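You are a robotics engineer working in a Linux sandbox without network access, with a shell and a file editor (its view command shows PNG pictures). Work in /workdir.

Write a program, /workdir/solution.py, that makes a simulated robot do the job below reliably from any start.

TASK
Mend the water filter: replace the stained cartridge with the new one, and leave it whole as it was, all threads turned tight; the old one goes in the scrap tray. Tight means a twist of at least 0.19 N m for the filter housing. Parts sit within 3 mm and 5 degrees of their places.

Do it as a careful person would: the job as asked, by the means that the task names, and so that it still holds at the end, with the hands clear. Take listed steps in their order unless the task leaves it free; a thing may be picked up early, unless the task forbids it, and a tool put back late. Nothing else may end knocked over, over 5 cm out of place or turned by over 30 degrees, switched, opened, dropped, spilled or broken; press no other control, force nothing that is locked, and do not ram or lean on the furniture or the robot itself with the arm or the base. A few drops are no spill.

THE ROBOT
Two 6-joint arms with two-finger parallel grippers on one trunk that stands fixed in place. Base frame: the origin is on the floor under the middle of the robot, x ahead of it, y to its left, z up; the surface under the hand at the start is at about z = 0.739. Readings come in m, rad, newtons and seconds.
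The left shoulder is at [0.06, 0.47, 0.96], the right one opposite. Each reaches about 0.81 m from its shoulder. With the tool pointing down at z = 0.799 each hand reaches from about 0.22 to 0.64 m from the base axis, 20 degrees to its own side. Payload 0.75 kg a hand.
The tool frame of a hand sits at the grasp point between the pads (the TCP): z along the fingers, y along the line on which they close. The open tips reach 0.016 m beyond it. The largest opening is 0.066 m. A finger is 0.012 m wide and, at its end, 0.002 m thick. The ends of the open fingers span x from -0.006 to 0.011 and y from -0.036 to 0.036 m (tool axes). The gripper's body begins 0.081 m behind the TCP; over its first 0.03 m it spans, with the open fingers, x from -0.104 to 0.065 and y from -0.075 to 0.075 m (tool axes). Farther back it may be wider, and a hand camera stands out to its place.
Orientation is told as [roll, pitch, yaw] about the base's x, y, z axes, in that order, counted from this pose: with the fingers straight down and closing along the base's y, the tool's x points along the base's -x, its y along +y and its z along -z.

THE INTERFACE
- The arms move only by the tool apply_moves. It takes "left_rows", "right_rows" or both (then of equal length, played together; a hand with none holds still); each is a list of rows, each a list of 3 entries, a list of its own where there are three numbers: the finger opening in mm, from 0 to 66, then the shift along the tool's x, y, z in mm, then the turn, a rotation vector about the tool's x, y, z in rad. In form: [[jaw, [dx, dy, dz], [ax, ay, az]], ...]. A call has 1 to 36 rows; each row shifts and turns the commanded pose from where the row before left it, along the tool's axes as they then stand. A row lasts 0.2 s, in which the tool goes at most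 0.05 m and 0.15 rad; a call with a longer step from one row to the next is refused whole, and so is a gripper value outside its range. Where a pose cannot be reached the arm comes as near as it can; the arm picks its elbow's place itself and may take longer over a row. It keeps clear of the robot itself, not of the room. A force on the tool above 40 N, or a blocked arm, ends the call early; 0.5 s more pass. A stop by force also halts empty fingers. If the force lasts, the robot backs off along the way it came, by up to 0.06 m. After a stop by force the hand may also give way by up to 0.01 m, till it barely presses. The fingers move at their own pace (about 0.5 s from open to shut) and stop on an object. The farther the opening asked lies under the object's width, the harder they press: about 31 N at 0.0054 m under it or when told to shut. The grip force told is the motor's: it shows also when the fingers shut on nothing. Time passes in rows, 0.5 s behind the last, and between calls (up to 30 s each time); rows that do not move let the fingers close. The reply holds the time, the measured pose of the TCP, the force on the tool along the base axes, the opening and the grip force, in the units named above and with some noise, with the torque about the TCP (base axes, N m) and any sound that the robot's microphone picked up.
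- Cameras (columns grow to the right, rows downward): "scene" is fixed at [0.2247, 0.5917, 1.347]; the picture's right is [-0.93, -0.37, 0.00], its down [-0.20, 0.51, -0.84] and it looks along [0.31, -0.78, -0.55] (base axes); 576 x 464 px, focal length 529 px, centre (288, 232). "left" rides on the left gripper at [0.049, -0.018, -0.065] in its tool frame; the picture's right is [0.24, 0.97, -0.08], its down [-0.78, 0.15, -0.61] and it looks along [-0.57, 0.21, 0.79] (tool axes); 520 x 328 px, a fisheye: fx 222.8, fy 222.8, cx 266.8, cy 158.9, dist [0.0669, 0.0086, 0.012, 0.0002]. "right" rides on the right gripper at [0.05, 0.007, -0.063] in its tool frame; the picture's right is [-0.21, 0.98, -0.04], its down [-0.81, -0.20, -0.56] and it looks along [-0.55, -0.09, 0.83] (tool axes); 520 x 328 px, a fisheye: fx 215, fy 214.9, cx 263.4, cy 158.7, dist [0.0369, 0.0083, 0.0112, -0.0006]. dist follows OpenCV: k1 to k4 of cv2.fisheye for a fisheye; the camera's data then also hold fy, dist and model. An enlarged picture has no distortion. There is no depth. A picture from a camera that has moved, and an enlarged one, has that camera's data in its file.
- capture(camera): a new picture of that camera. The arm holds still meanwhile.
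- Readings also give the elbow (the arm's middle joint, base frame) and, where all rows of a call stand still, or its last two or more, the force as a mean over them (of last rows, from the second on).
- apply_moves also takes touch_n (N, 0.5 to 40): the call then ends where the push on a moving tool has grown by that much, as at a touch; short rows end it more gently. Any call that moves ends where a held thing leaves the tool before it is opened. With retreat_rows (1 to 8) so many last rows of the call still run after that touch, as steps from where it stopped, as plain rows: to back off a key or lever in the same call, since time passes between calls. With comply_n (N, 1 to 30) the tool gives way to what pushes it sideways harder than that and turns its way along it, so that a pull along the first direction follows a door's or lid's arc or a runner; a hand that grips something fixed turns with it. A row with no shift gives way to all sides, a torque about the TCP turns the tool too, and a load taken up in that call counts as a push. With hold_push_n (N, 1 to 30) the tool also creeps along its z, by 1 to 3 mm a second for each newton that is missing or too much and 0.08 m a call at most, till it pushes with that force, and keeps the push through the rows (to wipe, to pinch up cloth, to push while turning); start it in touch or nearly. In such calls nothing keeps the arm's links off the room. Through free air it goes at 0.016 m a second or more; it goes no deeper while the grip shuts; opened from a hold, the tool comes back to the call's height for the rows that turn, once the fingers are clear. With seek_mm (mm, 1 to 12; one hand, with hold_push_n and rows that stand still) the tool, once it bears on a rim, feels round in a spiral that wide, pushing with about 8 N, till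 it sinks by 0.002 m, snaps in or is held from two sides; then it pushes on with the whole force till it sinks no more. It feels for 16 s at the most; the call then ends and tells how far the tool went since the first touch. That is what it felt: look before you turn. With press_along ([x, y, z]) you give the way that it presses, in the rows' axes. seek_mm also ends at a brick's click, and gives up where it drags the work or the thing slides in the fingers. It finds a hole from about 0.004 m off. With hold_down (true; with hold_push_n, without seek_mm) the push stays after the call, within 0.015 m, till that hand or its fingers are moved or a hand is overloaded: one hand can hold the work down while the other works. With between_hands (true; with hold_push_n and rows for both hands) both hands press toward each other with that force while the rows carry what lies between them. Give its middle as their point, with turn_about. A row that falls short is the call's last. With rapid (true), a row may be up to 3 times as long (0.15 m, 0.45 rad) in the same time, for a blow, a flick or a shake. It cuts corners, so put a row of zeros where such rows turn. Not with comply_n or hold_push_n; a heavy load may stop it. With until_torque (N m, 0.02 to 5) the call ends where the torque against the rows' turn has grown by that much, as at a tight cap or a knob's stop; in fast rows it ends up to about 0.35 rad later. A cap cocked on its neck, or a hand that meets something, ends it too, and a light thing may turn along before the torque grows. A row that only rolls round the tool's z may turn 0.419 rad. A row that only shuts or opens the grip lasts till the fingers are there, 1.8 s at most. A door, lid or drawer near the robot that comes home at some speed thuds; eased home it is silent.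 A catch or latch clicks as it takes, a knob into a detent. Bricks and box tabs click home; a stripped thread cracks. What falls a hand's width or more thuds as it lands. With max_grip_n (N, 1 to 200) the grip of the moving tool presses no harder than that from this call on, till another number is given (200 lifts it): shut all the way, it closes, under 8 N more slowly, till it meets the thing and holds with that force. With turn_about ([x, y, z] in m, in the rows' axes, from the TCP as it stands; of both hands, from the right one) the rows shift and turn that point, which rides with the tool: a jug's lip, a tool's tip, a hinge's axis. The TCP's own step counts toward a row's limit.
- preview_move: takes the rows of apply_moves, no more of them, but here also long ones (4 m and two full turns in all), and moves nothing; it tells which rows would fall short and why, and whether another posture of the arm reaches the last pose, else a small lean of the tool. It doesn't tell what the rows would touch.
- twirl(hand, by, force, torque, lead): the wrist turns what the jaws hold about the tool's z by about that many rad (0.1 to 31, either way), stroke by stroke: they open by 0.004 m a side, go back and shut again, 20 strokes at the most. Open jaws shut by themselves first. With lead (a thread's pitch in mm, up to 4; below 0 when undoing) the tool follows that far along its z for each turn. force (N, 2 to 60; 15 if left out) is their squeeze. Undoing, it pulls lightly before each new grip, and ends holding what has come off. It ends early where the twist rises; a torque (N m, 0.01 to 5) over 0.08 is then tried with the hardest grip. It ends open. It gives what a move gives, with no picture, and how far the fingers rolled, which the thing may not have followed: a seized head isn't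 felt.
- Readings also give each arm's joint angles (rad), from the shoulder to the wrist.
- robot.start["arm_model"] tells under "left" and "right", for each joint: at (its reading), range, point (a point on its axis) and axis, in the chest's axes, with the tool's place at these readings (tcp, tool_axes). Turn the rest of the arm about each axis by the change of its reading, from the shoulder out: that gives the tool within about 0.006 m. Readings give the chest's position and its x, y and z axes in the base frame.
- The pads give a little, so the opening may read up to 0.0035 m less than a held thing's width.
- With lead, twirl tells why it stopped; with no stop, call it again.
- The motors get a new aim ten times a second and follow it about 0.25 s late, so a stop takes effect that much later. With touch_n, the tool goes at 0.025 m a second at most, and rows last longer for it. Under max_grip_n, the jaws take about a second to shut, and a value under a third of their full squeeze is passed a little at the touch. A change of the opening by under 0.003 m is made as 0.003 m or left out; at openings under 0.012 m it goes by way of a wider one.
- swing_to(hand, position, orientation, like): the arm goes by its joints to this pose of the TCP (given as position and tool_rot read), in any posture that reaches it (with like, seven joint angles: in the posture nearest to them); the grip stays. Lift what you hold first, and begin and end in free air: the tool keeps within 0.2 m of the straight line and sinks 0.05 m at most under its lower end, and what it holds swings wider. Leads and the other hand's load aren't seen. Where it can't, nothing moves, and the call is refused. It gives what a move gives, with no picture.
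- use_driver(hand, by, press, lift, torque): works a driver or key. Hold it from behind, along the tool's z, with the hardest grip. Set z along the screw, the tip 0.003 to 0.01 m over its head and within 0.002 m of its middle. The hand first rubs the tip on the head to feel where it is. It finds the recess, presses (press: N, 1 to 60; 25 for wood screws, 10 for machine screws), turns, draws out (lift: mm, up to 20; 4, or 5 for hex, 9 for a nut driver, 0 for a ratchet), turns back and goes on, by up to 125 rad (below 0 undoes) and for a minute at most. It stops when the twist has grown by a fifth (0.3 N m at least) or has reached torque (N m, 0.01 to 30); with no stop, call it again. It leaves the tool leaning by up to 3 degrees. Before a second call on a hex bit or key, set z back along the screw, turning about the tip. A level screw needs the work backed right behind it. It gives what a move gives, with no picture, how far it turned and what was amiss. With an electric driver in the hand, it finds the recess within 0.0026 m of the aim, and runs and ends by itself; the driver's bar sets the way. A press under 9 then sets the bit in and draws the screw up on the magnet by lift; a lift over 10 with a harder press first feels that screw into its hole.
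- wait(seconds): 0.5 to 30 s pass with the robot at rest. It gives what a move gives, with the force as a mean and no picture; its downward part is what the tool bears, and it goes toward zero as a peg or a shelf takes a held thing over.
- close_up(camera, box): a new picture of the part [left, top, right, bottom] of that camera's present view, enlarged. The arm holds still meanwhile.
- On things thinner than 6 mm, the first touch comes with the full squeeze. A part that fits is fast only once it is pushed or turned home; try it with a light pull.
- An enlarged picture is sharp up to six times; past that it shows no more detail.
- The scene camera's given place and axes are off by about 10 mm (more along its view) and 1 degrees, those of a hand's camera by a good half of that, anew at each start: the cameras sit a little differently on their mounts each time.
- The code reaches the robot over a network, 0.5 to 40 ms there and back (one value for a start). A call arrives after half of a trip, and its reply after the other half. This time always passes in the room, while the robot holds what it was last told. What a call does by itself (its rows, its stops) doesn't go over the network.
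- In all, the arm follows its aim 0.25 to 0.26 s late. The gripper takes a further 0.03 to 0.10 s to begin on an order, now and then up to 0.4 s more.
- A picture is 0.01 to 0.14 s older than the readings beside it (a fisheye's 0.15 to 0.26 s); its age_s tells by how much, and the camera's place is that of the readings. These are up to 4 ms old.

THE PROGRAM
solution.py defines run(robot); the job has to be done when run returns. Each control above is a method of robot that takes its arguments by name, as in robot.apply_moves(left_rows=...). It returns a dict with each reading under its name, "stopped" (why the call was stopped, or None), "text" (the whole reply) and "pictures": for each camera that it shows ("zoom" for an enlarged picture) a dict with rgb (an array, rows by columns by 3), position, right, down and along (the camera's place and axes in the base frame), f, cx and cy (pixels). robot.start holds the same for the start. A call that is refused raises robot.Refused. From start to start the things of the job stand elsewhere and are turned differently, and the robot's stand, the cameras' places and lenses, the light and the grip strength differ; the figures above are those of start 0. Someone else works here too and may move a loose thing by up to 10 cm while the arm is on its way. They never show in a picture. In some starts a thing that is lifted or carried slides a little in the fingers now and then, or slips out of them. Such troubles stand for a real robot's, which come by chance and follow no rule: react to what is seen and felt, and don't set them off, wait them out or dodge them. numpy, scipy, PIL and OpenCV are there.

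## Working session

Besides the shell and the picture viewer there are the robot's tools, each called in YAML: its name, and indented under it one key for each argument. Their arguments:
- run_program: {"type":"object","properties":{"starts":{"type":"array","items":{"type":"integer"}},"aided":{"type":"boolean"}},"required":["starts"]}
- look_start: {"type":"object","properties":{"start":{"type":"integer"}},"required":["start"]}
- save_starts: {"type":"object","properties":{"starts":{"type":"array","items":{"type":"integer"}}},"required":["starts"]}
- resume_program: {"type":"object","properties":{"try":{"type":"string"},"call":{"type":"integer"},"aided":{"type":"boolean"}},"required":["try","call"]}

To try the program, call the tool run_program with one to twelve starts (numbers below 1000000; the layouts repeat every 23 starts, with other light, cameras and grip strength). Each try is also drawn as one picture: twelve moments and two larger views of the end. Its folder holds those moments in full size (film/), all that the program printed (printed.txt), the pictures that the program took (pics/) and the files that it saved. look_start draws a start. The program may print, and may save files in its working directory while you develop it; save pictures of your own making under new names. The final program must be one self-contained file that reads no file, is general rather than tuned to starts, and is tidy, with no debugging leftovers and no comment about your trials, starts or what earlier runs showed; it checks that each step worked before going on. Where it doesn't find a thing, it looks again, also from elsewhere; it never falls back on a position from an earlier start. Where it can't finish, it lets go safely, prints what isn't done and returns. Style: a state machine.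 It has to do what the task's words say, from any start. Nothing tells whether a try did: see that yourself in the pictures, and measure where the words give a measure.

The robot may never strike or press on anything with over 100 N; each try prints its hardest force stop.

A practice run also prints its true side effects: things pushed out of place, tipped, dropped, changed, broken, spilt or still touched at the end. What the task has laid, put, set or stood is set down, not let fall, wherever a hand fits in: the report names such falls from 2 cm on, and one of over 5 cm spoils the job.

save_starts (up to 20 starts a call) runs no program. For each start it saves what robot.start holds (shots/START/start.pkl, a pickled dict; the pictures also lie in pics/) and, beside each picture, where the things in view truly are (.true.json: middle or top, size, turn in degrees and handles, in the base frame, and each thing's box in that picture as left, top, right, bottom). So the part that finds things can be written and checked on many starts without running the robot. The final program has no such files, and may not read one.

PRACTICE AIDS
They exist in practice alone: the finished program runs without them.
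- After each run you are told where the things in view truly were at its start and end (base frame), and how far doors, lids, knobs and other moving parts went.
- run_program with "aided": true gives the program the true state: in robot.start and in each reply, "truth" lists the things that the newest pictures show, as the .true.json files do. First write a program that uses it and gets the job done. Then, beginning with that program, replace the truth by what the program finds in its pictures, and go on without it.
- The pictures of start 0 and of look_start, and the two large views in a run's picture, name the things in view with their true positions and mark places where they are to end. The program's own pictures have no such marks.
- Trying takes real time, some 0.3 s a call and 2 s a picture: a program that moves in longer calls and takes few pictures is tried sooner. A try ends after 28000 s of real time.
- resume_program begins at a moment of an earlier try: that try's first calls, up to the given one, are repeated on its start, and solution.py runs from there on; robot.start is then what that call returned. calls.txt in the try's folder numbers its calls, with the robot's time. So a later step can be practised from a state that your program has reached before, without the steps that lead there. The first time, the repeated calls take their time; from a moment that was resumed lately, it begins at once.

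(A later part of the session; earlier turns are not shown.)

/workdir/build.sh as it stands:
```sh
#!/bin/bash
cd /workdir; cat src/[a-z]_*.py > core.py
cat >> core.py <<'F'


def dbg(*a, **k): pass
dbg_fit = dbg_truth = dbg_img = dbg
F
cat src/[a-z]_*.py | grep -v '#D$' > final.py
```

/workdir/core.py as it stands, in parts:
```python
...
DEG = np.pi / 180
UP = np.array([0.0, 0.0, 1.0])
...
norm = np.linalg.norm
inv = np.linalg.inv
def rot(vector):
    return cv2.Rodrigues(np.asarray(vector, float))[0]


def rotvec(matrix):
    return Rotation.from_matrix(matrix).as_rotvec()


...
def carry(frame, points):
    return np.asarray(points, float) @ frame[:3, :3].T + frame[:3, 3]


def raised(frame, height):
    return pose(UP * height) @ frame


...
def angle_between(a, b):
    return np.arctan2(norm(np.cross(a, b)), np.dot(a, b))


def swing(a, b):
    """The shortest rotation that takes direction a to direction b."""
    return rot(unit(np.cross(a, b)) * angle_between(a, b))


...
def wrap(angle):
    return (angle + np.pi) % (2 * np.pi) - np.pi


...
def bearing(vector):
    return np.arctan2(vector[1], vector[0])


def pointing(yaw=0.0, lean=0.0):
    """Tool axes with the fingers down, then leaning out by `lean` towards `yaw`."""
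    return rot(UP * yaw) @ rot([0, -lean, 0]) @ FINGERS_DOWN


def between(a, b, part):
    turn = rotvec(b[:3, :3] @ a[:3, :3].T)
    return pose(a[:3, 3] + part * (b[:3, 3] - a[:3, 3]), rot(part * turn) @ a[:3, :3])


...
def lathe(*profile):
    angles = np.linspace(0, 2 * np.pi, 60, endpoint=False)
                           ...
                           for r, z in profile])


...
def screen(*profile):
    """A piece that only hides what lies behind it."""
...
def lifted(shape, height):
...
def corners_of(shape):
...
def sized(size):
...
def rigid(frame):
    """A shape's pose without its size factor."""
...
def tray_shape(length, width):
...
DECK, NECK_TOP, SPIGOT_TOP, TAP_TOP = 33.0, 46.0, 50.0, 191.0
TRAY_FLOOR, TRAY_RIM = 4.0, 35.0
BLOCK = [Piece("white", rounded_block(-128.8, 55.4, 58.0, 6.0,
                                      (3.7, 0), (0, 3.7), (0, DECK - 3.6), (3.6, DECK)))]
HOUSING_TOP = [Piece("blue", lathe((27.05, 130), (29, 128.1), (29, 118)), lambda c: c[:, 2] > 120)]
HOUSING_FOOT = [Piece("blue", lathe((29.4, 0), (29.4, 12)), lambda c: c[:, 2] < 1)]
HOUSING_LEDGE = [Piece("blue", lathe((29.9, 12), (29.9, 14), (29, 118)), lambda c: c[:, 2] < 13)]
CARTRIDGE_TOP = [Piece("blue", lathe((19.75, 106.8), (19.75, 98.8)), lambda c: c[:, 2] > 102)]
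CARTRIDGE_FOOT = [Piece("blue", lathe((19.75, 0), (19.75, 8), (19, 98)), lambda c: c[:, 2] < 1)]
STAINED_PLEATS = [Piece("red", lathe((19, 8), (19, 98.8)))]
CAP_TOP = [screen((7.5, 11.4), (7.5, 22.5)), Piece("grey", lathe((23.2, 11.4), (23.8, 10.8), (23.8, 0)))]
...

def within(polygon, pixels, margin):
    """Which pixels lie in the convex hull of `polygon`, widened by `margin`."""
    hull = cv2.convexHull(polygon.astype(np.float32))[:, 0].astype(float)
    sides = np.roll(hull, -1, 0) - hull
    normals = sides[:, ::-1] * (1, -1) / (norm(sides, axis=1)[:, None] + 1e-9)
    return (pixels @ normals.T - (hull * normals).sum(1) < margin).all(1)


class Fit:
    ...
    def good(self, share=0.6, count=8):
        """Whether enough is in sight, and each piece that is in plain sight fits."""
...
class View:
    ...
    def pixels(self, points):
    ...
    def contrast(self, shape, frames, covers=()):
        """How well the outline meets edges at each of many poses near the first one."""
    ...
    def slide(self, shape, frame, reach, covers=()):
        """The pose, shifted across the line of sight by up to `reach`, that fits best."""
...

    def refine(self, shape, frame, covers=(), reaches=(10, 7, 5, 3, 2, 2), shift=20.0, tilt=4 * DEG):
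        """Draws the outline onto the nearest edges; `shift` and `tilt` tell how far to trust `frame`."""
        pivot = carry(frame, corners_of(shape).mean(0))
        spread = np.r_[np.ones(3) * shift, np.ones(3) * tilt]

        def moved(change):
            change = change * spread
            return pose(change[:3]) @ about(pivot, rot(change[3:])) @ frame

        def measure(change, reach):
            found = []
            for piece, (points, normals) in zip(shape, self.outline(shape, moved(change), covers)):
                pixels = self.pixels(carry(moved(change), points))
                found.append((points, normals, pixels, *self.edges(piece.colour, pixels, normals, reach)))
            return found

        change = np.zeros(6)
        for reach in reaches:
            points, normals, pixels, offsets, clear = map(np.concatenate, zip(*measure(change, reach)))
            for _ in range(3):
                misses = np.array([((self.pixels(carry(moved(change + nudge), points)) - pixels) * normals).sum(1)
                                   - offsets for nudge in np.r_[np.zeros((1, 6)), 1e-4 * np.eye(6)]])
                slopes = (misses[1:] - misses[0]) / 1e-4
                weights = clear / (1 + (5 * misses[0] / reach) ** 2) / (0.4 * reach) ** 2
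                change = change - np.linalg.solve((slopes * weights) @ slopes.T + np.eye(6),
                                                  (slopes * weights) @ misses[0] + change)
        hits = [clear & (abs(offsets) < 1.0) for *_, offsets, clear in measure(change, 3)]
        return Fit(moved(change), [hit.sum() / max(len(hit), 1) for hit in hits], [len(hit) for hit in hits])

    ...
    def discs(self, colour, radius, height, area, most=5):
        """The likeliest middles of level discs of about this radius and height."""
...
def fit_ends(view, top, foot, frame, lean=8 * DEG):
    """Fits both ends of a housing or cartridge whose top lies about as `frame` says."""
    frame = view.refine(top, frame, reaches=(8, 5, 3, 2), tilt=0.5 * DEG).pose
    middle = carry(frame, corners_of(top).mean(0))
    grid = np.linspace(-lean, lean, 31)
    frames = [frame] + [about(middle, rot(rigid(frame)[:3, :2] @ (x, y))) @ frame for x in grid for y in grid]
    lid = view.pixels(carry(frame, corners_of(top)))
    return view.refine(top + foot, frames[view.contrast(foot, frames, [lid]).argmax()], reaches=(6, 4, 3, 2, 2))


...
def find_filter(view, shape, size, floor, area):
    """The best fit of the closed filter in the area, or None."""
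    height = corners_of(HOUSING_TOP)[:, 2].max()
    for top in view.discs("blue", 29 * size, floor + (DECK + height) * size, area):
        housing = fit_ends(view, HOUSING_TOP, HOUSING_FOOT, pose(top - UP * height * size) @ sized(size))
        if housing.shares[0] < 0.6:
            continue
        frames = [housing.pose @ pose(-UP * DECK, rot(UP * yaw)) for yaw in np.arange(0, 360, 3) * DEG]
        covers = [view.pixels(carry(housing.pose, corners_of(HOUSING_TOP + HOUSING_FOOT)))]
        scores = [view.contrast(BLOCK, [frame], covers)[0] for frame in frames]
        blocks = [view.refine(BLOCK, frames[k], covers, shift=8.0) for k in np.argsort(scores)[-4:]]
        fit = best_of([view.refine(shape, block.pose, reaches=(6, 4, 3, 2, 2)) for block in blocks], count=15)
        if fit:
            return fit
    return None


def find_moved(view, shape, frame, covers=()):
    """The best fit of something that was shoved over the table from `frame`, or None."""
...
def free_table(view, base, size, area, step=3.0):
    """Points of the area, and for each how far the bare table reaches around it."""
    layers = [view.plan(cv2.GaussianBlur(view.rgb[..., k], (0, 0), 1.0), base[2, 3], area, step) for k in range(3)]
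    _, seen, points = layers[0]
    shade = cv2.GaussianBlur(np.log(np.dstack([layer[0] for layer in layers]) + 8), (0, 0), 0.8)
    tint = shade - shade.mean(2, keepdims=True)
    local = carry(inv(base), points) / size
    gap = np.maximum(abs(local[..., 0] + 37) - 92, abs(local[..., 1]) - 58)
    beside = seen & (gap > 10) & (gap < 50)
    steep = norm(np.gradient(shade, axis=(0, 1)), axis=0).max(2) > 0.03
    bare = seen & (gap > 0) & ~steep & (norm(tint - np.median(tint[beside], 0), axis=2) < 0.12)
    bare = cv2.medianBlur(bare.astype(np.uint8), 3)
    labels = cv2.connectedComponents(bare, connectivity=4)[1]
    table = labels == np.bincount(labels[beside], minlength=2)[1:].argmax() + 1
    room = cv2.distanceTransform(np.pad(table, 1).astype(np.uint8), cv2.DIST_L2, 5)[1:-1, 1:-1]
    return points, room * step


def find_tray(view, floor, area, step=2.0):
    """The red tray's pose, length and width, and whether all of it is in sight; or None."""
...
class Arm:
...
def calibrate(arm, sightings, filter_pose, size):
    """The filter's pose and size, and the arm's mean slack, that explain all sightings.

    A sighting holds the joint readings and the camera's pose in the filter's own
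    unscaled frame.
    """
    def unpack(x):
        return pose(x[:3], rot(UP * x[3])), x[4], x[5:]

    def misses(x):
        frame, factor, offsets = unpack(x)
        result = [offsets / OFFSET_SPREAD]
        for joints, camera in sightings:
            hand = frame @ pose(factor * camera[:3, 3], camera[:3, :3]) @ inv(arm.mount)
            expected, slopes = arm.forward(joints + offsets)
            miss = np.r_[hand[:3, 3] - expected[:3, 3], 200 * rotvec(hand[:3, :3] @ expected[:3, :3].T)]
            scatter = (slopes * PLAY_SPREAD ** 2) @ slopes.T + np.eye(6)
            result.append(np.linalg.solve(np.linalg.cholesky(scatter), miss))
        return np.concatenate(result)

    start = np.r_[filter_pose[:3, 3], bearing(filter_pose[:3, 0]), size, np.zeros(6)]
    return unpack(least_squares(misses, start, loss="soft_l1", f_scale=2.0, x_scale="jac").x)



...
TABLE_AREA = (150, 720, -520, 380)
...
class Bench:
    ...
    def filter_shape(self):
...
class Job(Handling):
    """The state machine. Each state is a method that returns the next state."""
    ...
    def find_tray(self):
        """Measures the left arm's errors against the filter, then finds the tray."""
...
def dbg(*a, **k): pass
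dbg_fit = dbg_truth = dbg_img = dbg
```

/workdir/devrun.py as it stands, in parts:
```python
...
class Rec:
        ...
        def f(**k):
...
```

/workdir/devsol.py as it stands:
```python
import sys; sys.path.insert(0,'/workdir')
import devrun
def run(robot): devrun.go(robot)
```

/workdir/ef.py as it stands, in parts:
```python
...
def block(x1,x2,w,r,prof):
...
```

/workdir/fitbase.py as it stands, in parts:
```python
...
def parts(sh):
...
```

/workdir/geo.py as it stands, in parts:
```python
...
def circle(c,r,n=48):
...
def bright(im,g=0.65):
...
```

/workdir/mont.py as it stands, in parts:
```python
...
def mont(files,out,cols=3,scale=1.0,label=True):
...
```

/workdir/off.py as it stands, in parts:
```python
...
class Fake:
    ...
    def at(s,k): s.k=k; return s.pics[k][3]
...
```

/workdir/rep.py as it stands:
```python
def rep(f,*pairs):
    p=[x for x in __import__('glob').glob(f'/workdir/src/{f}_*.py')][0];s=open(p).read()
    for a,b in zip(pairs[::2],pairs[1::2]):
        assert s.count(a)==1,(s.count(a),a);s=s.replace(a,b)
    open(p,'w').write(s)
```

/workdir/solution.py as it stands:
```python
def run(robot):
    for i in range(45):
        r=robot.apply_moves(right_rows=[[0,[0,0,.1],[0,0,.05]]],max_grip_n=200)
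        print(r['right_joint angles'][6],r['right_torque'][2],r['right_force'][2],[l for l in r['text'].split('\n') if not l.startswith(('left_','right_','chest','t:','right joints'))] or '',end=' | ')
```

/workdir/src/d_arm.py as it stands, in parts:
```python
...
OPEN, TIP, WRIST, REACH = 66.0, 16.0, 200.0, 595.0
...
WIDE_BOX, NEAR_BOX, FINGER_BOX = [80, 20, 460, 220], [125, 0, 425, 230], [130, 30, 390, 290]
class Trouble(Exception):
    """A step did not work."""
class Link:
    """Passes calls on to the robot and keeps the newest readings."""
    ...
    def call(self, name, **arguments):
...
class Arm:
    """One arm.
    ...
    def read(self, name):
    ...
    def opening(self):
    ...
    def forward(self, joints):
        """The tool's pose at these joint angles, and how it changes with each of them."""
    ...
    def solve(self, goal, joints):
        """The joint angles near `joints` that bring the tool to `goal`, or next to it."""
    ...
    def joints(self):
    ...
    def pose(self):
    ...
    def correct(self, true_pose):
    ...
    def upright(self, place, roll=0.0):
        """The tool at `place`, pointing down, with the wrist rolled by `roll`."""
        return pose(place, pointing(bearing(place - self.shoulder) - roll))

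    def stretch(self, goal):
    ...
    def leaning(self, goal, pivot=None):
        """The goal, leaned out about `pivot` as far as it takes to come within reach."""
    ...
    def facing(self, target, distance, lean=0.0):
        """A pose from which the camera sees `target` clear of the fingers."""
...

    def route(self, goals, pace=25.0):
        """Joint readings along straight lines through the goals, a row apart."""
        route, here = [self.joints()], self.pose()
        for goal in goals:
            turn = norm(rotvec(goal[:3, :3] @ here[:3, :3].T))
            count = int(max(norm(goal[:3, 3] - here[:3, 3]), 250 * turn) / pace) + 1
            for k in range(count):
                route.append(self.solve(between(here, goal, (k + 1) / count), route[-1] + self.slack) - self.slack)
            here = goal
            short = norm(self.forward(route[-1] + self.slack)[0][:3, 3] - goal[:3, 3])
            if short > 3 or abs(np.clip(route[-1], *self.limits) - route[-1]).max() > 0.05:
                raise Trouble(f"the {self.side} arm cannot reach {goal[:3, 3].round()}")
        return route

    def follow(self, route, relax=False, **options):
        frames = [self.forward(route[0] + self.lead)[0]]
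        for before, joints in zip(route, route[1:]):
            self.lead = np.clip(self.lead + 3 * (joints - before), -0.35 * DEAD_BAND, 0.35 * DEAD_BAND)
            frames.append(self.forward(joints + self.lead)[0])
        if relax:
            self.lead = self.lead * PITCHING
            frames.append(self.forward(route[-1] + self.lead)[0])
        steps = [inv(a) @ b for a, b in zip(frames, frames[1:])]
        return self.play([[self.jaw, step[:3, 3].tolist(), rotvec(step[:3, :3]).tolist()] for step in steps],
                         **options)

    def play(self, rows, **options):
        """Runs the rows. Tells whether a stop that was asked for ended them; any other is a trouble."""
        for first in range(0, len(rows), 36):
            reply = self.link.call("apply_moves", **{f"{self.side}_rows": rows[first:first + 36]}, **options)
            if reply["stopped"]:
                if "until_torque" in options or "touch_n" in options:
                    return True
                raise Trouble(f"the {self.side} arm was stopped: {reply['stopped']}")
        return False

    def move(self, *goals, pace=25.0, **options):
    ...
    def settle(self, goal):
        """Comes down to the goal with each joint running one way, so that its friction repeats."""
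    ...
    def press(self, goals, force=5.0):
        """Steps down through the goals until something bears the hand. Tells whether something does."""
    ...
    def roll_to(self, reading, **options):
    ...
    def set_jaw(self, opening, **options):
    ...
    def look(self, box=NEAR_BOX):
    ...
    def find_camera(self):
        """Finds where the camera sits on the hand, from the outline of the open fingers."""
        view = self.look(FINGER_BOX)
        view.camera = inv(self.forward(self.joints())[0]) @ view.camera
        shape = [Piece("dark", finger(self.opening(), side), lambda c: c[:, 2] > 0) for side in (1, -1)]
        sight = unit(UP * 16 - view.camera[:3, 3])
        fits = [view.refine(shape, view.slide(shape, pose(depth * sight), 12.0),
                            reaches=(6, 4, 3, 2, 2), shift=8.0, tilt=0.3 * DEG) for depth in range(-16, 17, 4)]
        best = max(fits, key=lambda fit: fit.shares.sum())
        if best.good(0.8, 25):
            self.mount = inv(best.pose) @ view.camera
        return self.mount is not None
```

View /tmp/a.png

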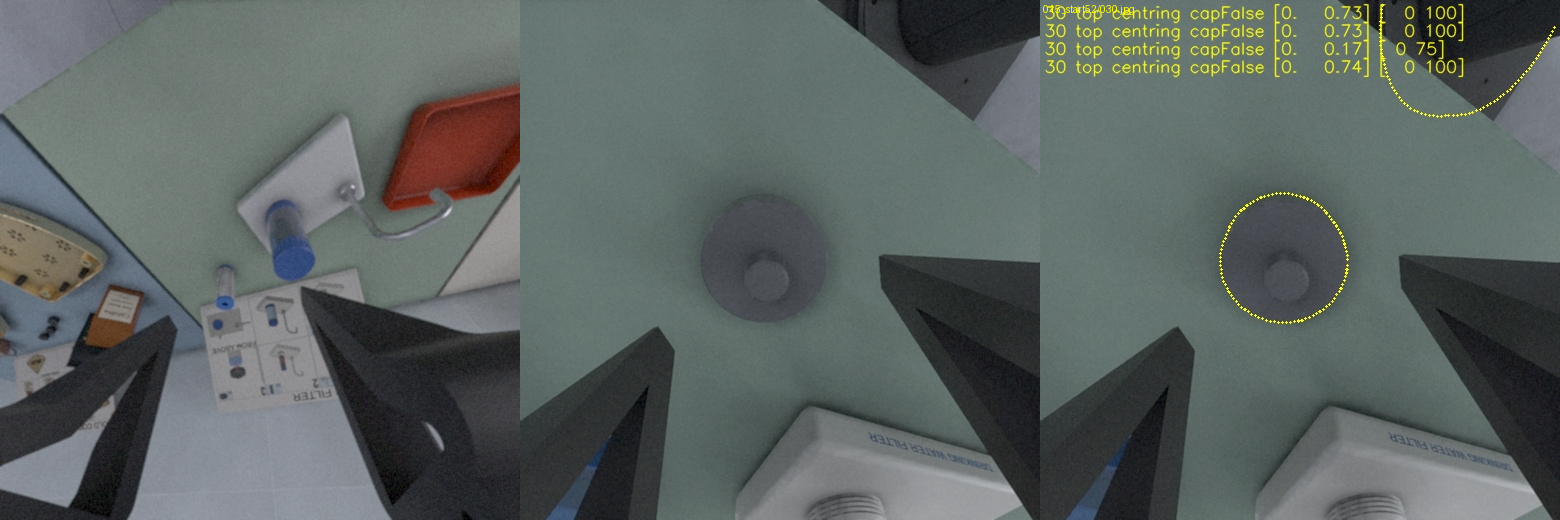

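```bash
cd /workdir && cat >> off.py <<'E'

Fake.wait=lambda s,**k:s.pics[s.k][2]
E
python - <<'E'
from off import *
F=Fake('015_start48');J=Job(F);A=J.right
F.at(0);A.find_camera();F.at(2);view=A.look();shape=J.filter_shape()
top=view.discs('blue',30,739+168,TABLE_AREA)[0]
housing=fit_ends(view,HOUSING_TOP,HOUSING_FOOT,pose(top-UP*134)@sized(1.03))
frames = [housing.pose @ pose(-UP * DECK, rot(UP * yaw)) for yaw in np.arange(0, 360, 3) * DEG]
covers = [view.pixels(carry(housing.pose, corners_of(HOUSING_TOP + HOUSING_FOOT)))]
scores = np.array([view.contrast(BLOCK, [frame], covers)[0] for frame in frames]);print(scores.round(1))
for k in np.argsort(scores)[-4:]:
    b=view.refine(BLOCK, frames[k], covers, shift=8.0);f=view.refine(shape,b.pose);print(k*3,b.shares,f.shares,f.counts)
E
```

```text
[ 1.5  1.6  1.7  2.   2.3  2.6  2.7  2.6  2.5  2.4  1.7  1.3  1.   0.8  0.9  0.8  0.9  1.   0.8  1.1  1.   1.1  1.1  1.   0.9  1.   1.1  1.1  1.3  1.6  1.7  1.8  2.
  2.2  2.5  2.7  3.2  3.6  3.7  3.5  3.   2.7  2.6  2.4  2.3  2.2  2.   2.   2.   1.9  1.9  2.   2.1  2.   1.9  2.1  2.1  2.2  2.4  2.6  2.7  3.1  3.3  3.9  4.6  5.3
  5.9  5.8  5.5  5.4  4.8  4.   3.5  3.1  2.7  2.5  2.5  2.7  2.5  2.2  2.1  2.   2.3  2.6  2.8  2.9  2.7  2.7  2.6  2.6  2.9  3.2  3.7  4.5  6.   7.9  9.7 10.8 10.6
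  8.1  6.4  5.3  4.4  3.9  3.3  3.   3.   2.9  2.8  2.9  2.8  2.8  2.4  1.9  1.5  1.3  1.4  1.4  1.5  1.5]
297 [0.8] [0.05 0.   0.77] [20  0 82]
288 [0.78] [0.05 0.   0.77] [20  0 83]
294 [0.81] [0.05 0.   0.77] [20  0 82]
291 [0.8] [0.05 0.   0.78] [20  0 82]
```

```bash
cd /workdir && python - <<'E'
from rep import rep
rep('c','''        blocks = [view.refine(BLOCK, frames[k], covers, shift=8.0) for k in np.argsort(scores)[-4:]]
        fit = best_of([view.refine(shape, block.pose, reaches=(6, 4, 3, 2, 2)) for block in blocks], count=15)
''','''        fit = best_of([view.refine(shape, frames[k], reaches=reaches)
                       for k in np.argsort(scores)[-4:] for reaches in (FAR, NEAR)], count=15)
''','reaches=(10, 7, 5, 3, 2, 2)','reaches=FAR','''

def within(''','''FAR, NEAR = (10, 7, 5, 3, 2, 2), (6, 4, 3, 2, 2)


def within(''','.argmax()], reaches=(6, 4, 3, 2, 2))','.argmax()], reaches=NEAR)',
'''    """Points of the area, and for each how far the bare table reaches around it."""''','''    """The visible points of the area, and how far inside the bare table each lies (below 0: outside)."""''',
'''    room = cv2.distanceTransform(np.pad(table, 1).astype(np.uint8), cv2.DIST_L2, 5)[1:-1, 1:-1]
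    return points, room * step
''','''    inside, outside = (cv2.distanceTransform(np.pad(mask, 1).astype(np.uint8), cv2.DIST_L2, 5)[1:-1, 1:-1]
                       for mask in (table, seen & ~table))
    dbg_img(np.clip(128 + (inside - outside) * 5, 0, 255)[::-1, ::-1]) #D
    picked = seen[::4, ::4]
    return points[::4, ::4][picked], step * (inside - outside)[::4, ::4][picked]
''')
s=open('src/d_arm.py').read()
i=s.index('    def route(');j=s.index('    def follow(')
s=s[:i]+'''    def posture(self, goal, joints):
        """The readings at the goal on the way from `joints`, and how far the tool rolls; or None."""
        axes = self.forward(joints + self.slack)[0][:3, :3]
        unrolled = pose(goal[:3, 3], swing(axes[:, 2], goal[:3, 2]) @ axes)
        end = self.solve(unrolled, joints + self.slack) - self.slack
        roll = wrap(end[5] + bearing((inv(unrolled) @ goal)[:3, 0])) - end[5]
        end[5] += roll
        short = norm(self.forward(end + self.slack)[0][:3, 3] - goal[:3, 3])
        return (end, roll) if short < 2 and (np.clip(end, *self.limits) == end).all() else None

    def route(self, goals, pace=25.0):
        """Joint readings along straight lines through the goals, a row apart."""
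        route, here = [self.joints()], self.pose()
        for goal in goals:
            found = self.posture(goal, route[-1])
            if not found:
                raise Trouble(f"the {self.side} arm cannot reach {goal[:3, 3].round()}")
            roll = UP * found[1]
            turn = np.hypot(found[1], angle_between(here[:3, 2], goal[:3, 2]))
            count = int(max(norm(goal[:3, 3] - here[:3, 3]), 250 * turn) / pace) + 1
            for part in np.arange(1, count + 1) / count:
                frame = between(here, goal @ pose(axes=rot(-roll)), part) @ pose(axes=rot(part * roll))
                route.append(self.solve(frame, route[-1] + self.slack) - self.slack)
            here = goal
        return route

'''+s[j:]
s=s.replace('reaches=(6, 4, 3, 2, 2)','reaches=NEAR')
s=s.replace('''        """The tool at `place`, pointing down, with the wrist rolled by `roll`."""
        return pose(place, pointing(bearing(place - self.shoulder) - roll))''','''        """The tool at `place`, pointing down, with the wrist's roll reading about `roll`."""
        return pose(place, pointing(bearing(place - self.shoulder) - roll - self.slack[5]))''')
s=s.replace('''                if "until_torque" in options or "touch_n" in options:
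''','''                if {"until_torque", "touch_n"} & set(options) and "left the tool" not in reply["stopped"]:
''')
open('src/d_arm.py','w').write(s)
rep('e','''    return unpack(least_squares(misses, start, loss="soft_l1", f_scale=2.0, x_scale="jac").x)''','''    solved = least_squares(misses, start, loss="soft_l1", f_scale=2.0, x_scale="jac")
    dbg('calibration worst', abs(solved.fun).max()) #D
    if abs(solved.fun).max() > 6:
        raise Trouble("the views of the filter do not agree")
    return unpack(solved.x)''')
E
cat > src/f_cell.py <<'E'

# --------------------------------------------------------------- the bench

TABLE_AREA = (150, 720, -520, 380)
ON_FILTER, STANDING, FALLEN, IN_HAND, IN_TRAY, LOST = (
    "on the filter", "standing on the table", "fallen over", "in the hand", "in the tray", "not found")
HAND_BOXES = np.array([[(-8, -36, -5), (12, 36, 16)], [(-20, -55, -45), (20, 55, -5)],
                       [(-30, -75, -81), (30, 75, -45)], [(30, -30, -81), (65, 30, -52)],
                       [(-45, -75, -220), (65, 75, -81)], [(-104, -35, -150), (-45, 35, -81)]], float)


class Part:
    """A round part. `grip` is counted from its foot; `seat`, and `entry` where it first meets its mate, from the table."""

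    def __init__(self, name, top, foot, flank, grip, seat, entry, squeeze):
        self.name, self.top, self.foot, self.flank = name, top, foot, flank
        self.grip, self.seat, self.entry, self.squeeze = grip, seat, entry, squeeze
        self.radius, _, self.height = top[-1].corners.max(0)
        self.body = lathe((self.radius, 0), (self.radius, self.height))
        self.place = ON_FILTER
        self.pose = self.in_hand = self.spot = None


class Bench:
    """What is known of the things on the bench, and how the hands keep clear of them."""

    def __init__(self, robot):
        self.link = Link(robot)
        self.right, self.left = Arm(self.link, "right"), Arm(self.link, "left")
        self.old = Part("stained cartridge", CARTRIDGE_TOP, CARTRIDGE_FOOT, STAINED_PLEATS, 97, DECK, SPIGOT_TOP, 25)
        self.new = Part("new cartridge", CARTRIDGE_TOP, CARTRIDGE_FOOT, STAINED_PLEATS, 97, DECK, SPIGOT_TOP, 25)
        self.cap = Part("centring cap", CAP_TOP, [], [], 19, 131.8, 139.8, 22)
        self.housing = Part("housing", HOUSING_TOP, HOUSING_LEDGE, [], 120, DECK + 0.3, 145.0, 200)
        self.new.place = LOST
        self.parts = [self.old, self.new, self.cap, self.housing]
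        self.holds = {self.right: None, self.left: None}
        self.size, self.floor = 1.03, 739.0
        self.base = self.tray = self.tray_shape = None
        self.ground, self.room = np.zeros((0, 3)), np.zeros(0)

    def scaled(self, frame):
        return frame @ sized(self.size)

    def level(self, height):
        """The filter's own frame, this high up its axis."""
        return self.base @ pose(UP * height * self.size)

    def offset(self, part):
        """Where the part's foot lies from its seat, in the filter's axes."""
        return carry(inv(self.level(part.seat)), part.pose[:3, 3])

    def filter_shape(self):
        fitted = [part for part in self.parts if part.place == ON_FILTER]
        if not fitted:
            return [screen((26, DECK), (26, NECK_TOP))] + BLOCK
        return lifted(fitted[-1].top, fitted[-1].seat) + [screen((29, DECK))] + BLOCK

    def obstacles(self, but=None):
        """Balls (x, y, z, radius) that fill the things on the table."""
        tower = corners_of(self.filter_shape())[:, 2].max()
        balls = [(self.base, (x, y, 16), 17) for x in np.linspace(-112, 39, 9) for y in np.linspace(-41, 41, 5)]
        balls += [(self.base, (0, 0, z), 32) for z in np.linspace(25, tower - 20, 7)]
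        balls += [(self.base, point, 9) for point in TAP_LINE]
        for part in self.parts:
            if part.place in (STANDING, FALLEN) and part is not but:
                balls += [(part.pose, (0, 0, z), part.radius + 2) for z in np.linspace(10, part.height - 10, 7)]
        balls = [(*carry(self.scaled(frame), point), radius * self.size) for frame, point, radius in balls]
        return np.array(balls)

    def surroundings(self):
        """Balls over what is not bare table behind the filter, taken to rise steeply from its edge."""
        behind = (self.room < -5) & (self.ground[:, 0] > self.base[0, 3] + 70)
        ground, depth = self.ground[behind][::3], -self.room[behind][::3]
        return np.c_[ground + np.outer(np.minimum(1.4 * depth, 250), UP), np.zeros(len(ground))]

    def clearance(self, hand, balls):
        """The least gap between the open hand and the balls, or (but for the fingers) the table."""
        local = carry(inv(hand), balls[:, :3])[:, None]
        beyond = np.maximum(HAND_BOXES[:, 0] - local, local - HAND_BOXES[:, 1])
        gaps = norm(np.maximum(beyond, 0), axis=2) + np.minimum(beyond.max(2), 0) - balls[:, 3:]
        lowest = (HAND_BOXES[2:] * hand[2, :3]).min(1).sum(1).min() + hand[2, 3]
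        return min(gaps.min(), lowest - self.floor)

    def travel(self, arm, goal):
        """Takes the hand to the goal, over whatever stands in the way."""
        here, part, balls = arm.pose(), self.holds[arm], self.obstacles()
        load = np.r_[[UP * TIP], carry(self.scaled(part.in_hand), part.body) if part else np.zeros((0, 3))]
        hang = max(-(load @ frame[2, :3]).min() for frame in (here, goal))
        path = np.linspace(here[:2, 3], goal[:2, 3], 20)
        gaps = norm(path[:, None] - balls[:, :2], axis=2).min(0) - balls[:, 3]
        tops = balls[:, 2] + balls[:, 3]
        tilted = max(here[2, 2], goal[2, 2]) > -0.94
        height = max(np.max(tops[gaps < (170 if tilted else 70)] + 15, initial=self.floor + 50) + hang,
                     np.max(tops[gaps < 135] - 35, initial=self.floor))
        over = [arm.leaning(raised(frame, height - frame[2, 3])) for frame in (here, goal) if frame[2, 3] < height]
        direct = norm(path[-1] - path[0]) < 25 and norm(rotvec(goal[:3, :3] @ here[:3, :3].T)) < 0.3
        arm.move(*([] if direct else over), goal)


class Lookout(Bench):
    """The looks that keep the knowledge of the bench up to date."""

    def look(self, arm, box=NEAR_BOX):
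        """A picture; what the hand holds is measured in it."""
        view, part = arm.look(box), self.holds[arm]
        if part:
            self.check_grip(arm)
            if part.in_hand[2, 2] < -0.9:
                self.see_held(view, part)
            part.pose = arm.pose() @ part.in_hand
            view.covers.append(view.pixels(carry(self.scaled(part.pose), part.body)))
        return view

    def gripping(self, arm):
        return abs(arm.opening() - 2 * self.holds[arm].radius * self.size) < 5 and arm.jaw == 0

    def check_grip(self, arm):
        if not self.gripping(arm):
            raise Trouble(f"the {self.holds[arm].name} is not in the {arm.side} hand")

    def see_held(self, view, part):
        frame = self.scaled(self.right.pose() @ part.in_hand)
        fit = view.refine(part.top + part.foot, frame, reaches=NEAR)
        if not fit.good():
            dbg('held first', fit.shares, fit.counts) #D
            tops = [view.refine(part.top, view.slide(part.top, frame @ pose(-UP * slid), 8.0), tilt=8 * DEG)
                    for slid in (0, 6, 12)]
            fit = max(tops, key=lambda fit: fit.shares[-1])
            if part.foot:
                fit = best_of([fit_ends(view, part.top, part.foot, fit.pose, 5 * DEG)], 0.5) or fit
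        dbg_fit(view, 'held ' + part.name, part.top + part.foot, fit) #D
        if not fit.good(0.5):
            raise Trouble(f"the {part.name} is not seen in the hand")
        dbg('   slid', (inv(self.right.pose()) @ rigid(fit.pose))[:3, 3] - part.in_hand[:3, 3]) if norm((inv(self.right.pose()) @ rigid(fit.pose))[:3, 3] - part.in_hand[:3, 3]) > 3.5 else 0 #D
        part.in_hand = inv(self.right.pose()) @ rigid(fit.pose)

    def see_filter(self, view, shape=None):
        """Finds the filter near where it was. Tells whether it is there."""
        shape, frame = shape or self.filter_shape(), self.scaled(self.base)
        fits = [view.refine(shape, start, reaches=reaches, tilt=2 * DEG)
                for start in (frame, view.slide(shape, frame, 25.0)) for reaches in (FAR, NEAR)]
        fit = best_of([fit for fit in fits if angle_between(fit.pose[:3, 2], UP) < 6 * DEG], count=15)
        dbg_fit(view, 'filter', shape, fit) #D
        if fit:
            self.base = rigid(fit.pose)
        return fit is not None

    def see_top(self, view, part, frame, reach=15.0):
        """Finds the part's top near where `frame` puts it. Tells whether it is there."""
        start = view.slide(part.top, self.scaled(frame), reach)
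        fit = view.refine(part.top, start, reaches=NEAR, tilt=0.2 * DEG)
        distance = norm(carry(fit.pose, UP * part.height) - view.camera[:3, 3])
        found = fit.good() and abs(fit.pose[2, 3] - frame[2, 3]) < 6 + 0.07 * distance
        dbg_fit(view, 'top ' + part.name + str(found), part.top, fit) #D
        if found:
            part.pose = rigid(fit.pose)
        return found

    def see_fitted(self, view, part):
        """Finds the filter and, on its own, the part that is uppermost on it."""
        tower = screen((30, DECK), (part.radius + 2, part.seat + part.height + 8))
        return self.see_filter(view, [tower] + BLOCK) and self.see_top(view, part, self.level(part.seat + 2), 10.0)

    def see_standing(self, view, part):
        """Finds the part upright on the table, where it was or anywhere else in the picture."""
        if part.place == STANDING and self.see_top(view, part, pose((*part.pose[:2, 3], self.floor))):
            return True
        taken = [self.base] + [other.pose for other in self.parts if other.place == STANDING and other is not part]
        height, eye = part.height * self.size, view.camera[:3, 3]
        for top in view.discs(part.top[-1].colour, part.radius * self.size, self.floor + height, TABLE_AREA):
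            foot = eye + (top - eye) * (self.floor + height - eye[2]) / (top[2] - eye[2]) - UP * height
            if all(norm(foot - frame[:3, 3]) > 38 for frame in taken) and self.see_top(view, part, pose(foot), 5.0):
                return True
        return False

    def see_tray(self, view):
        """Finds the tray again, where it was or shoved aside."""
        fit = (best_of([view.refine(self.tray_shape, view.slide(self.tray_shape, self.tray, 30.0))], count=20)
               or find_moved(view, self.tray_shape, self.tray))
        dbg_fit(view, 'tray', self.tray_shape, fit) #D
        if fit:
            eye, rim = view.camera[:3, 3], carry(fit.pose, UP * TRAY_RIM)
            rim = eye + (rim - eye) * (self.floor + TRAY_RIM - eye[2]) / (rim[2] - eye[2])
            self.tray = pose(rim - UP * TRAY_RIM, rot(UP * bearing(fit.pose[:3, 0])))
        return fit is not None

    def viewpoints(self, arm, around):
        """Yields wide pictures from more and more places over and around a point."""
        for dx, dy in ((0, 0), (-90, 0), (0, -130), (0, 130), (90, -70), (90, 70), (-90, -150), (-90, 150)):
            y = min(around[1] + dy, 60) if arm is self.right else max(around[1] + dy, 0)
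            self.travel(arm, arm.facing(np.array([np.clip(around[0] + dx, 280, 560), y, self.floor]), 310.0))
            yield self.look(arm, WIDE_BOX)

    def search_filter(self):
        for view in self.viewpoints(self.right, self.base[:3, 3]):
            shape = self.filter_shape()
            fit = find_moved(view, shape, self.scaled(self.base)) or find_moved(view, BLOCK, self.scaled(self.base))
            dbg_fit(view, 'search filter', BLOCK, fit) #D
            if fit:
                self.base = rigid(fit.pose)
                return
        raise Trouble("the filter is not found")

    def search_tray(self):
        for view in self.viewpoints(self.left, self.base[:3, 3] + (80, 280, 0)):
            found = find_tray(view, self.floor, TABLE_AREA)
            if found:
                self.travel(self.left, self.left.facing(found[0][:3, 3], 310.0))
                found = find_tray(self.look(self.left, WIDE_BOX), self.floor, around(found[0], 190))
            if found and found[3]:
                self.tray, self.tray_shape = found[0], tray_shape(*found[1:3])
                dbg('tray', self.tray[:3, 3], bearing(self.tray[:3, 0]) / DEG, found[1:]) #D
                return
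        raise Trouble("the tray is not found")

    def search_part(self, part):
        """Looks for a part on the filter, upright on the table and fallen over."""
        arm = self.right
        last = (self.base if part.pose is None else part.pose)[:3, 3]
        mates = [self.old, self.new] if part in (self.old, self.new) else [part]
        if norm(last[:2] - self.base[:2, 3]) < 60 and all(mate.place != ON_FILTER for mate in mates):
            self.search_filter()
            self.travel(arm, arm.leaning(arm.upright(self.level(part.seat + part.height + 65)[:3, 3])))
            if self.see_fitted(self.look(arm), part):
                return ON_FILTER
        for view in self.viewpoints(arm, last):
            dbg_fit(view, 'search', None, None) #D
            if self.see_standing(view, part):
                return STANDING
        return LOST

    def map_table(self):
        """Looks over the table beside the filter: what stands there and where it is bare."""
        self.travel(self.right, self.right.facing(self.base[:3, 3] + (-20, -140, 0), 320.0))
        view = self.look(self.right, WIDE_BOX)
        self.ground, self.room = free_table(view, raised(self.base, self.floor - self.base[2, 3]), self.size, TABLE_AREA)
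        for part in self.parts:
            if part.place in (STANDING, LOST) and self.see_standing(view, part):
                part.place = STANDING

    def choose_spot(self, part):
        """Picks a free place for the housing or the cap; the housing leaves one for the cap."""
        self.map_table()
        reach = norm(self.ground[:, :2] - self.right.shoulder[:2], axis=1)
        usable = (self.room > 36) & (reach > 240) & (reach < 540)
        if not usable.any():
            raise Trouble("no free place is seen on the table")
        spots, room, balls = self.ground[usable], self.room[usable] - 45, self.obstacles(but=part)
        tall = balls[balls[:, 2] > self.floor + 60]
        gap = (norm(spots[:, None, :2] - tall[:, :2], axis=2) - tall[:, 3]).min(1)
        score = np.minimum(room, gap - 115)
        if part is self.housing:
            left_for_cap = np.minimum(score, norm(spots[:, None] - spots, axis=2) - 145).max(1)
            score = np.minimum(np.minimum(room, gap - 75), left_for_cap) + 0.05 * room
        part.spot = spots[score.argmax()]
        dbg('spot', part.name, part.spot, score.max()) #D

E
cat > src/g_hands.py <<'E'

# ---------------------------------------------------------------- handling

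REST = {"left": pose((320, 260, 1070), pointing(-0.5, 0.2)), "right": pose((320, -250, 1070), pointing(0.5, 0.1))}


class Handling(Lookout):
    """Taking, setting down and fitting the parts."""

    def rest(self, arm):
        if norm(arm.pose()[:3, 3] - REST[arm.side][:3, 3]) > 40:
            self.travel(arm, REST[arm.side])

    def grip_pose(self, part, roll):
        """Where the right hand holds an upright part from above."""
        hand = self.right.upright(carry(self.scaled(part.pose), UP * part.grip), roll)
        axes = swing(UP, part.pose[:3, 2]) @ hand[:3, :3]
        return self.right.leaning(pose(hand[:3, 3] - axes[:, 0], axes))

    def holding_pose(self, part, frame, roll=0.0):
        """Where the right hand is when the part that it holds stands at `frame`."""
        hand = self.right.upright(frame[:3, 3], roll)
        held = hand @ part.in_hand
        return pose(frame[:3, 3], swing(held[:3, 2], frame[:3, 2])) @ pose(-held[:3, 3]) @ hand

    def sight(self, part):
        """Finds the part under the right hand; if it is not there, it counts as lost."""
        view = self.look(self.right)
        if not (self.see_fitted(view, part) if part.place == ON_FILTER else self.see_standing(view, part)):
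            part.place = LOST
            raise Trouble(f"the {part.name} is not seen where it was")

    def hover(self, part, roll=0.0):
        """Looks at an upright part from close above."""
        if part.place == ON_FILTER:
            part.pose = self.level(part.seat + 4)
        top = carry(self.scaled(part.pose), UP * part.height)
        self.travel(self.right, self.right.leaning(self.right.upright(top + UP * 45, self.right.joints()[5].clip(-2.9, 2.9))))
        if abs(self.right.joints()[5] - roll) > 0.2:
            self.right.roll_to(roll)
        self.sight(part)

    def grasp(self, part, roll=0.0):
        """Centres the right hand over an upright part by eye, comes down and shuts on it."""
        arm = self.right
        clear = TIP + (part.height - part.grip) * self.size + 8
        self.hover(part, roll)
        for slack in np.arange(10) * 0.2 + (0.7 if part is self.housing else 1.0):
            above = self.grip_pose(part, roll) @ pose(-UP * clear)
            miss = inv(above) @ arm.pose()
            dbg('  grasp miss', miss[:3, 3], rotvec(miss[:3, :3]) / DEG) #D
            if norm(miss[:3, 3] * (0.7, 1, 0.2)) < slack and norm(miss[:2, 2]) < slack * DEG:
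                break
            if norm(miss[:2, 3]) > 25:
                self.hover(part, roll)
            else:
                arm.settle(above)
                self.sight(part)
        else:
            raise Trouble(f"the hand could not be centred over the {part.name}")
        arm.move(pose(above[:3, 2] * (clear - miss[2, 3])) @ arm.pose(), pace=4.0)
        self.shut(arm, part)

    def shut(self, arm, part):
        arm.set_jaw(0, max_grip_n=part.squeeze)
        self.holds[arm], part.in_hand = part, inv(arm.pose()) @ part.pose
        self.check_grip(arm)

    def let_go(self, arm, place, opening=OPEN):
        """Opens the hand and draws it back off the part."""
        part, self.holds[arm] = self.holds[arm], None
        part.pose, part.place = arm.pose() @ part.in_hand, place
        arm.set_jaw(opening)
        arm.move(arm.leaning(arm.pose() @ pose(-UP * 50)), pace=6.0)

    def draw_up(self, part, rise):
        """Draws the held part up along the filter's axis."""
        arm, hand, pivot = self.right, self.right.pose(), self.level(part.entry)[:3, 3]
        arm.move(*[arm.leaning(pose(self.base[:3, 2] * height) @ hand, pivot)
                   for height in np.linspace(0, rise, int(rise / 10) + 2)[1:]], pace=5.0)

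    def lift_off(self, part):
        part.place, part.pose = IN_HAND, self.right.pose() @ part.in_hand
        self.draw_up(part, (part.entry - part.seat + 12) * self.size + 14 - self.offset(part)[2])

    def pick_up(self, part):
        """Takes an upright part, and sees how it sits in the hand."""
        if self.holds[self.right] is not part:
            self.grasp(part)
        if part.place == ON_FILTER:
            self.lift_off(part)
        elif part.place == STANDING:
            part.place = IN_HAND
            self.right.move(self.right.leaning(raised(self.right.pose(), 25)), pace=6.0)
        self.look(self.right)

    def touch_down(self, arm, goal):
        """Lowers what the hand holds, from just over the goal, until it is borne."""
        arm.move(raised(goal, 14), pace=6.0)
        if not arm.press([raised(goal, height) for height in np.arange(11, -28, -2.5)]):
            raise Trouble(f"the {self.holds[arm].name} met nothing to stand on")

    def set_down(self, part, spot, roll=0.0):
        arm = self.right
        self.travel(arm, raised(self.holding_pose(part, pose(spot), roll), 35))
        self.look(arm)
        self.touch_down(arm, self.holding_pose(part, pose(spot), roll))
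        self.let_go(arm, STANDING)

    def over_filter(self, part, height):
        """The hand's pose that has the held part's foot at this height on the filter's axis."""
        return self.right.leaning(self.holding_pose(part, self.level(height)),
                                  self.level(max(height, part.entry))[:3, 3])

    def watch_filter(self):
        """Sees the held part and the filter in one picture."""
        view = self.look(self.right)
        return self.see_filter(view) or self.see_filter(view, BLOCK)

    def line_up(self, part, height, settle=True):
        """Brings the held part's foot onto the filter's axis by eye."""
        for slack in 0.8 + 0.2 * np.arange(8):
            if not self.watch_filter():
                raise Trouble("the filter is not seen under the hand")
            goal = self.over_filter(part, height)
            miss = inv(goal @ part.in_hand) @ part.pose
            dbg('  line up', miss[:3, 3], rotvec(miss[:3, :3]) / DEG, 'in hand', part.in_hand[:3, 3]) #D
            if norm(miss[:3, 3] * (1, 1, 0.25)) < slack and norm(miss[:2, 2]) < 1.5 * DEG:
                return
            if settle:
                self.right.settle(goal)
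            else:
                self.right.move(goal, pace=1.0)

    def lower(self, part, heights, force=5.0):
        """Lowers the held part along the filter's axis. Tells at what height its foot ends."""
        self.right.press([self.over_filter(part, height) for height in heights], force)
        self.watch_filter()
        dbg('lowered', self.offset(part), round(angle_between(part.pose[:3, 2], self.base[:3, 2]) / DEG, 1)) #D
        return part.seat + self.offset(part)[2] / self.size

    def insert(self, part, depth):
        """Sets the held part onto the filter until its foot is down at `depth`."""
        arm = self.right
        self.travel(arm, self.over_filter(part, part.entry + 35))
        if not self.watch_filter():
            self.search_filter()
            self.travel(arm, self.over_filter(part, part.entry + 35))
        for _ in range(4):
            self.line_up(part, part.entry + 5)
            height = self.lower(part, np.arange(part.entry - 2, depth - 16, -3.0))
            if depth + 2.5 < height < part.entry - 4:
                height = self.lower(part, np.arange(height - 2, depth - 10, -2.0), 10.0)
            if height < depth + 2.5:
                return
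            self.lift_off(part)
        raise Trouble(f"the {part.name} does not go onto the filter")

E
cat > src/h_job.py <<'E'

# ----------------------------------------------------------------- the job

ROLL_END = 2.85
THREAD_PITCH = 3.0
TIGHT_TWIST, AIMED_TWIST = 0.19, 0.36
SURVEY_POSES = [pose((330, -170, 1080), pointing(0, 0.3)), pose((340, -200, 1070), pointing(0.7, 0.15)),
                pose((380, -60, 1070), pointing(0.5, 0.3)), pose((380, -300, 1070), pointing(0.2, 0.1))]
CLOSE_VIEWS = [((-40, -30, 110), 0.4, 0.2), ((-50, 0, 65), -0.2, 0.2), ((0, -40, 65), 0.9, 0.1), ((0, 0, 50), 0.5, 0.0)]
MOST_TROUBLES = 14


class Job(Handling):
    """The state machine. Each state is a method that returns the next state."""

    def __init__(self, robot):
        super().__init__(robot)
        self.surveyed = self.loosened = self.tight = False
        self.seated = set()
        self.troubles = 0

    def run(self):
        state = self.decide
        while state:
            dbg('\n==', state.__name__, self.link.readings['t']) if state != self.decide else 0 #D
            try:
                state = state()
            except Trouble as trouble:
                print(f"{state.__name__}: {trouble}")
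                dbg('Trouble', trouble) #D
                self.troubles += 1
                state = self.recover if self.troubles <= MOST_TROUBLES else self.give_up
            dbg_truth() #D

    def decide(self):
        """Chooses the next step from where the parts are."""
        old, new, cap, housing = self.parts
        if not self.surveyed:
            return self.survey
        if self.tray is None:
            return self.survey_tray
        if any(part.place == LOST for part in self.parts):
            return self.search
        if old.place != IN_TRAY:
            if housing.place == ON_FILTER:
                return self.take_housing if self.loosened else self.unscrew
            if housing.place == IN_HAND or cap.place == IN_HAND:
                return self.park
            if cap.place == ON_FILTER:
                return self.take_cap
            return self.scrap_old if self.holds[self.left] else self.hand_over
        for part, state in ((new, self.fit_new), (cap, self.fit_cap)):
            if part.place != ON_FILTER or part not in self.seated:
                return state
        if housing.place != ON_FILTER:
            return self.fit_housing
        return self.finish if self.tight else self.screw_on

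    def survey(self):
        """Finds the filter and, from several sides of it, its size and the right arm's errors."""
        arm, shape = self.right, self.filter_shape()
        self.left.move(REST["left"])
        for goal in SURVEY_POSES:
            arm.move(goal)
            if arm.mount is not None or arm.find_camera():
                view = arm.look(WIDE_BOX)
                fit = find_filter(view, shape, self.size, self.floor, TABLE_AREA)
                dbg_fit(view, 'survey', shape, fit) #D
                if fit:
                    break
        else:
            raise Trouble("the filter is not found")
        sightings = [(arm.joints(), rigid(inv(fit.pose) @ view.camera))]
        self.base = pose((*fit.pose[:2, 3], self.floor), rot(UP * bearing(fit.pose[:3, 0])))
        for shift, yaw, lean in CLOSE_VIEWS:
            arm.move(arm.leaning(pose(self.level(163)[:3, 3] + shift, pointing(yaw, lean))))
            view = arm.look()
            fit = find_filter(view, shape, self.size, self.base[2, 3], around(self.base, 140))
            dbg_fit(view, 'survey', shape, fit) #D
            if fit:
                sightings.append((arm.joints(), rigid(inv(fit.pose) @ view.camera)))
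                self.base, self.size, arm.slack = calibrate(arm, sightings, self.base, self.size)
        if len(sightings) < 4:
            raise Trouble("the filter is not seen from enough sides")
        self.floor, self.surveyed = self.base[2, 3], True
        dbg('base', self.base[:3, 3], self.size, arm.slack / DEG) #D
        self.map_table()
        return self.decide

    def survey_tray(self):
        """Measures the left arm's errors against the filter, then finds the tray."""
        arm = self.left
        self.rest(self.right)
        for distance, lean in ((330, 0.6), (300, 0.45), (360, 0.7), (280, 0.6)):
            arm.move(arm.facing(self.level(60)[:3, 3], distance, lean))
            if arm.mount is not None or arm.find_camera():
                view = arm.look(WIDE_BOX)
                fit = find_filter(view, self.filter_shape(), self.size, self.floor, around(self.base, 160))
                dbg_fit(view, 'left', self.filter_shape(), fit) #D
                if fit:
                    arm.correct(self.base @ inv(rigid(fit.pose)) @ arm.pose())
                    dbg('left slack', arm.slack / DEG) #D
                    break
        if arm.mount is None:
            raise Trouble("the left camera does not see its fingers")
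        self.search_tray()
        self.rest(arm)
        return self.decide

    def unscrew(self):
        """Turns the housing loose by two strokes of the wrist."""
        for _ in range(2):
            self.grasp(self.housing, ROLL_END)
            dbg('stroke', self.offset(self.housing), self.right.opening()) #D
            self.right.roll_to(-ROLL_END, pace=0.2, sink=-THREAD_PITCH)
            self.let_go(self.right, ON_FILTER)
        self.loosened = True
        return self.decide

    def take_housing(self):
        """Gives the housing a last half turn, tries whether it is free, and lifts it off."""
        arm, housing = self.right, self.housing
        self.choose_spot(housing)
        self.grasp(housing, ROLL_END)
        arm.roll_to(0.0, pace=0.2)
        hand, housing.place = arm.pose(), IN_HAND
        self.watch_filter()
        before = self.offset(housing)[2]
        while arm.pose()[2, 3] < hand[2, 3] + 5:
            self.draw_up(housing, 7.0)
        self.watch_filter()
        dbg('tug', before, self.offset(housing)[2], arm.pose()[2, 3] - hand[2, 3]) #D
        if self.offset(housing)[2] < min(before + 2.5, 9.0):
            arm.press([raised(hand, height) for height in np.arange(3, -16, -2.5)])
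            self.let_go(arm, ON_FILTER)
            self.loosened = False
            raise Trouble("the housing is still on its thread")
        self.lift_off(housing)
        return self.park

    def take_cap(self):
        self.choose_spot(self.cap)
        self.pick_up(self.cap)
        return self.park

    def park(self):
        part = self.holds[self.right]
        self.look(self.right)
        self.set_down(part, part.spot)
        self.sight(part)
        return self.decide

    def hand_over(self):
        """Takes the stained cartridge and passes it to the left hand, which grips it across."""
        right, left, old = self.right, self.left, self.old
        self.pick_up(old)
        yaw, lean = 80 * DEG, 60 * DEG
        place = np.array([390, 40, self.floor + TAP_TOP * self.size + 95])
        right.move(right.leaning(raised(right.pose(), place[2] + 25 - right.pose()[2, 3])),
                   pose(place, pointing(yaw, lean)))
        self.look(right)
        for back in (70, 45, 0):
            axes = pointing(yaw, lean - np.pi / 2)
            axes = swing(axes[:, 0], old.pose[:3, 2]) @ axes
            left.move(pose(carry(self.scaled(old.pose), UP * 46), axes) @ pose(-UP * (back + 5)),
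                      pace=25.0 if back == 70 else 5.0)
            if back:
                view = left.look()
                fit = view.refine(old.flank, view.slide(old.flank, self.scaled(old.pose), 35.0))
                dbg_fit(view, 'handover', old.flank, fit) #D
                if not fit.good(0.5):
                    raise Trouble("the left hand does not see the stained cartridge")
                old.pose = rigid(fit.pose)
        in_right = old.in_hand
        try:
            self.shut(left, old)
        except Trouble:
            self.holds[left], old.in_hand = None, in_right
            raise
        self.let_go(right, IN_HAND)
        right.move(REST["right"])
        return self.scrap_old

    def laying_pose(self):
        """Where the left hand has the stained cartridge lying along the tray, clear of the tap."""
        arm, old, balls = self.left, self.old, self.obstacles()
        options = []
        for way, shift, lean in itertools.product((1, -1), (0, -15, 15), np.arange(-30, 31, 3) * DEG):
            along = way * self.tray[:3, 0]
            axes = pointing(bearing(-along * old.in_hand[0, 2]))
            axes = rot(along * lean) @ swing(axes @ old.in_hand[:3, 2], along) @ axes
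            middle = carry(self.tray, (0, shift, TRAY_FLOOR + old.radius * self.size))
            goal = pose(middle - axes @ carry(self.scaled(old.in_hand), UP * old.height / 2), axes)
            if arm.stretch(raised(goal, 50)) < REACH:
                gap = min(self.clearance(raised(goal, height), balls) for height in (0, 60, 120))
                turned = angle_between(axes[:, 0], arm.pose()[:3, 0])
                options.append((min(gap, 30) - 30 * abs(lean) - 0.2 * abs(shift) - 2 * turned, goal))
        for score, goal in sorted(options, key=lambda option: -option[0]):
            if arm.posture(goal, arm.joints()):
                dbg('lay', score, goal[:3, 2]) #D
                return goal
        raise Trouble("the tray is out of reach")

    def scrap_old(self):
        arm, old = self.left, self.old
        for shift in ((-110, 40, 230), (-150, 80, 260), (-60, 120, 260), (-180, 0, 260)):
            self.travel(arm, arm.leaning(pose(shift) @ self.laying_pose()))
            if self.see_tray(self.look(arm, WIDE_BOX)):
                break
        else:
            raise Trouble("the tray is not seen")
        goal = self.laying_pose()
        arm.move(arm.leaning(raised(goal, 200)), raised(goal, 50), pace=15.0)
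        self.touch_down(arm, goal)
        self.let_go(arm, IN_TRAY, arm.opening() + 10)
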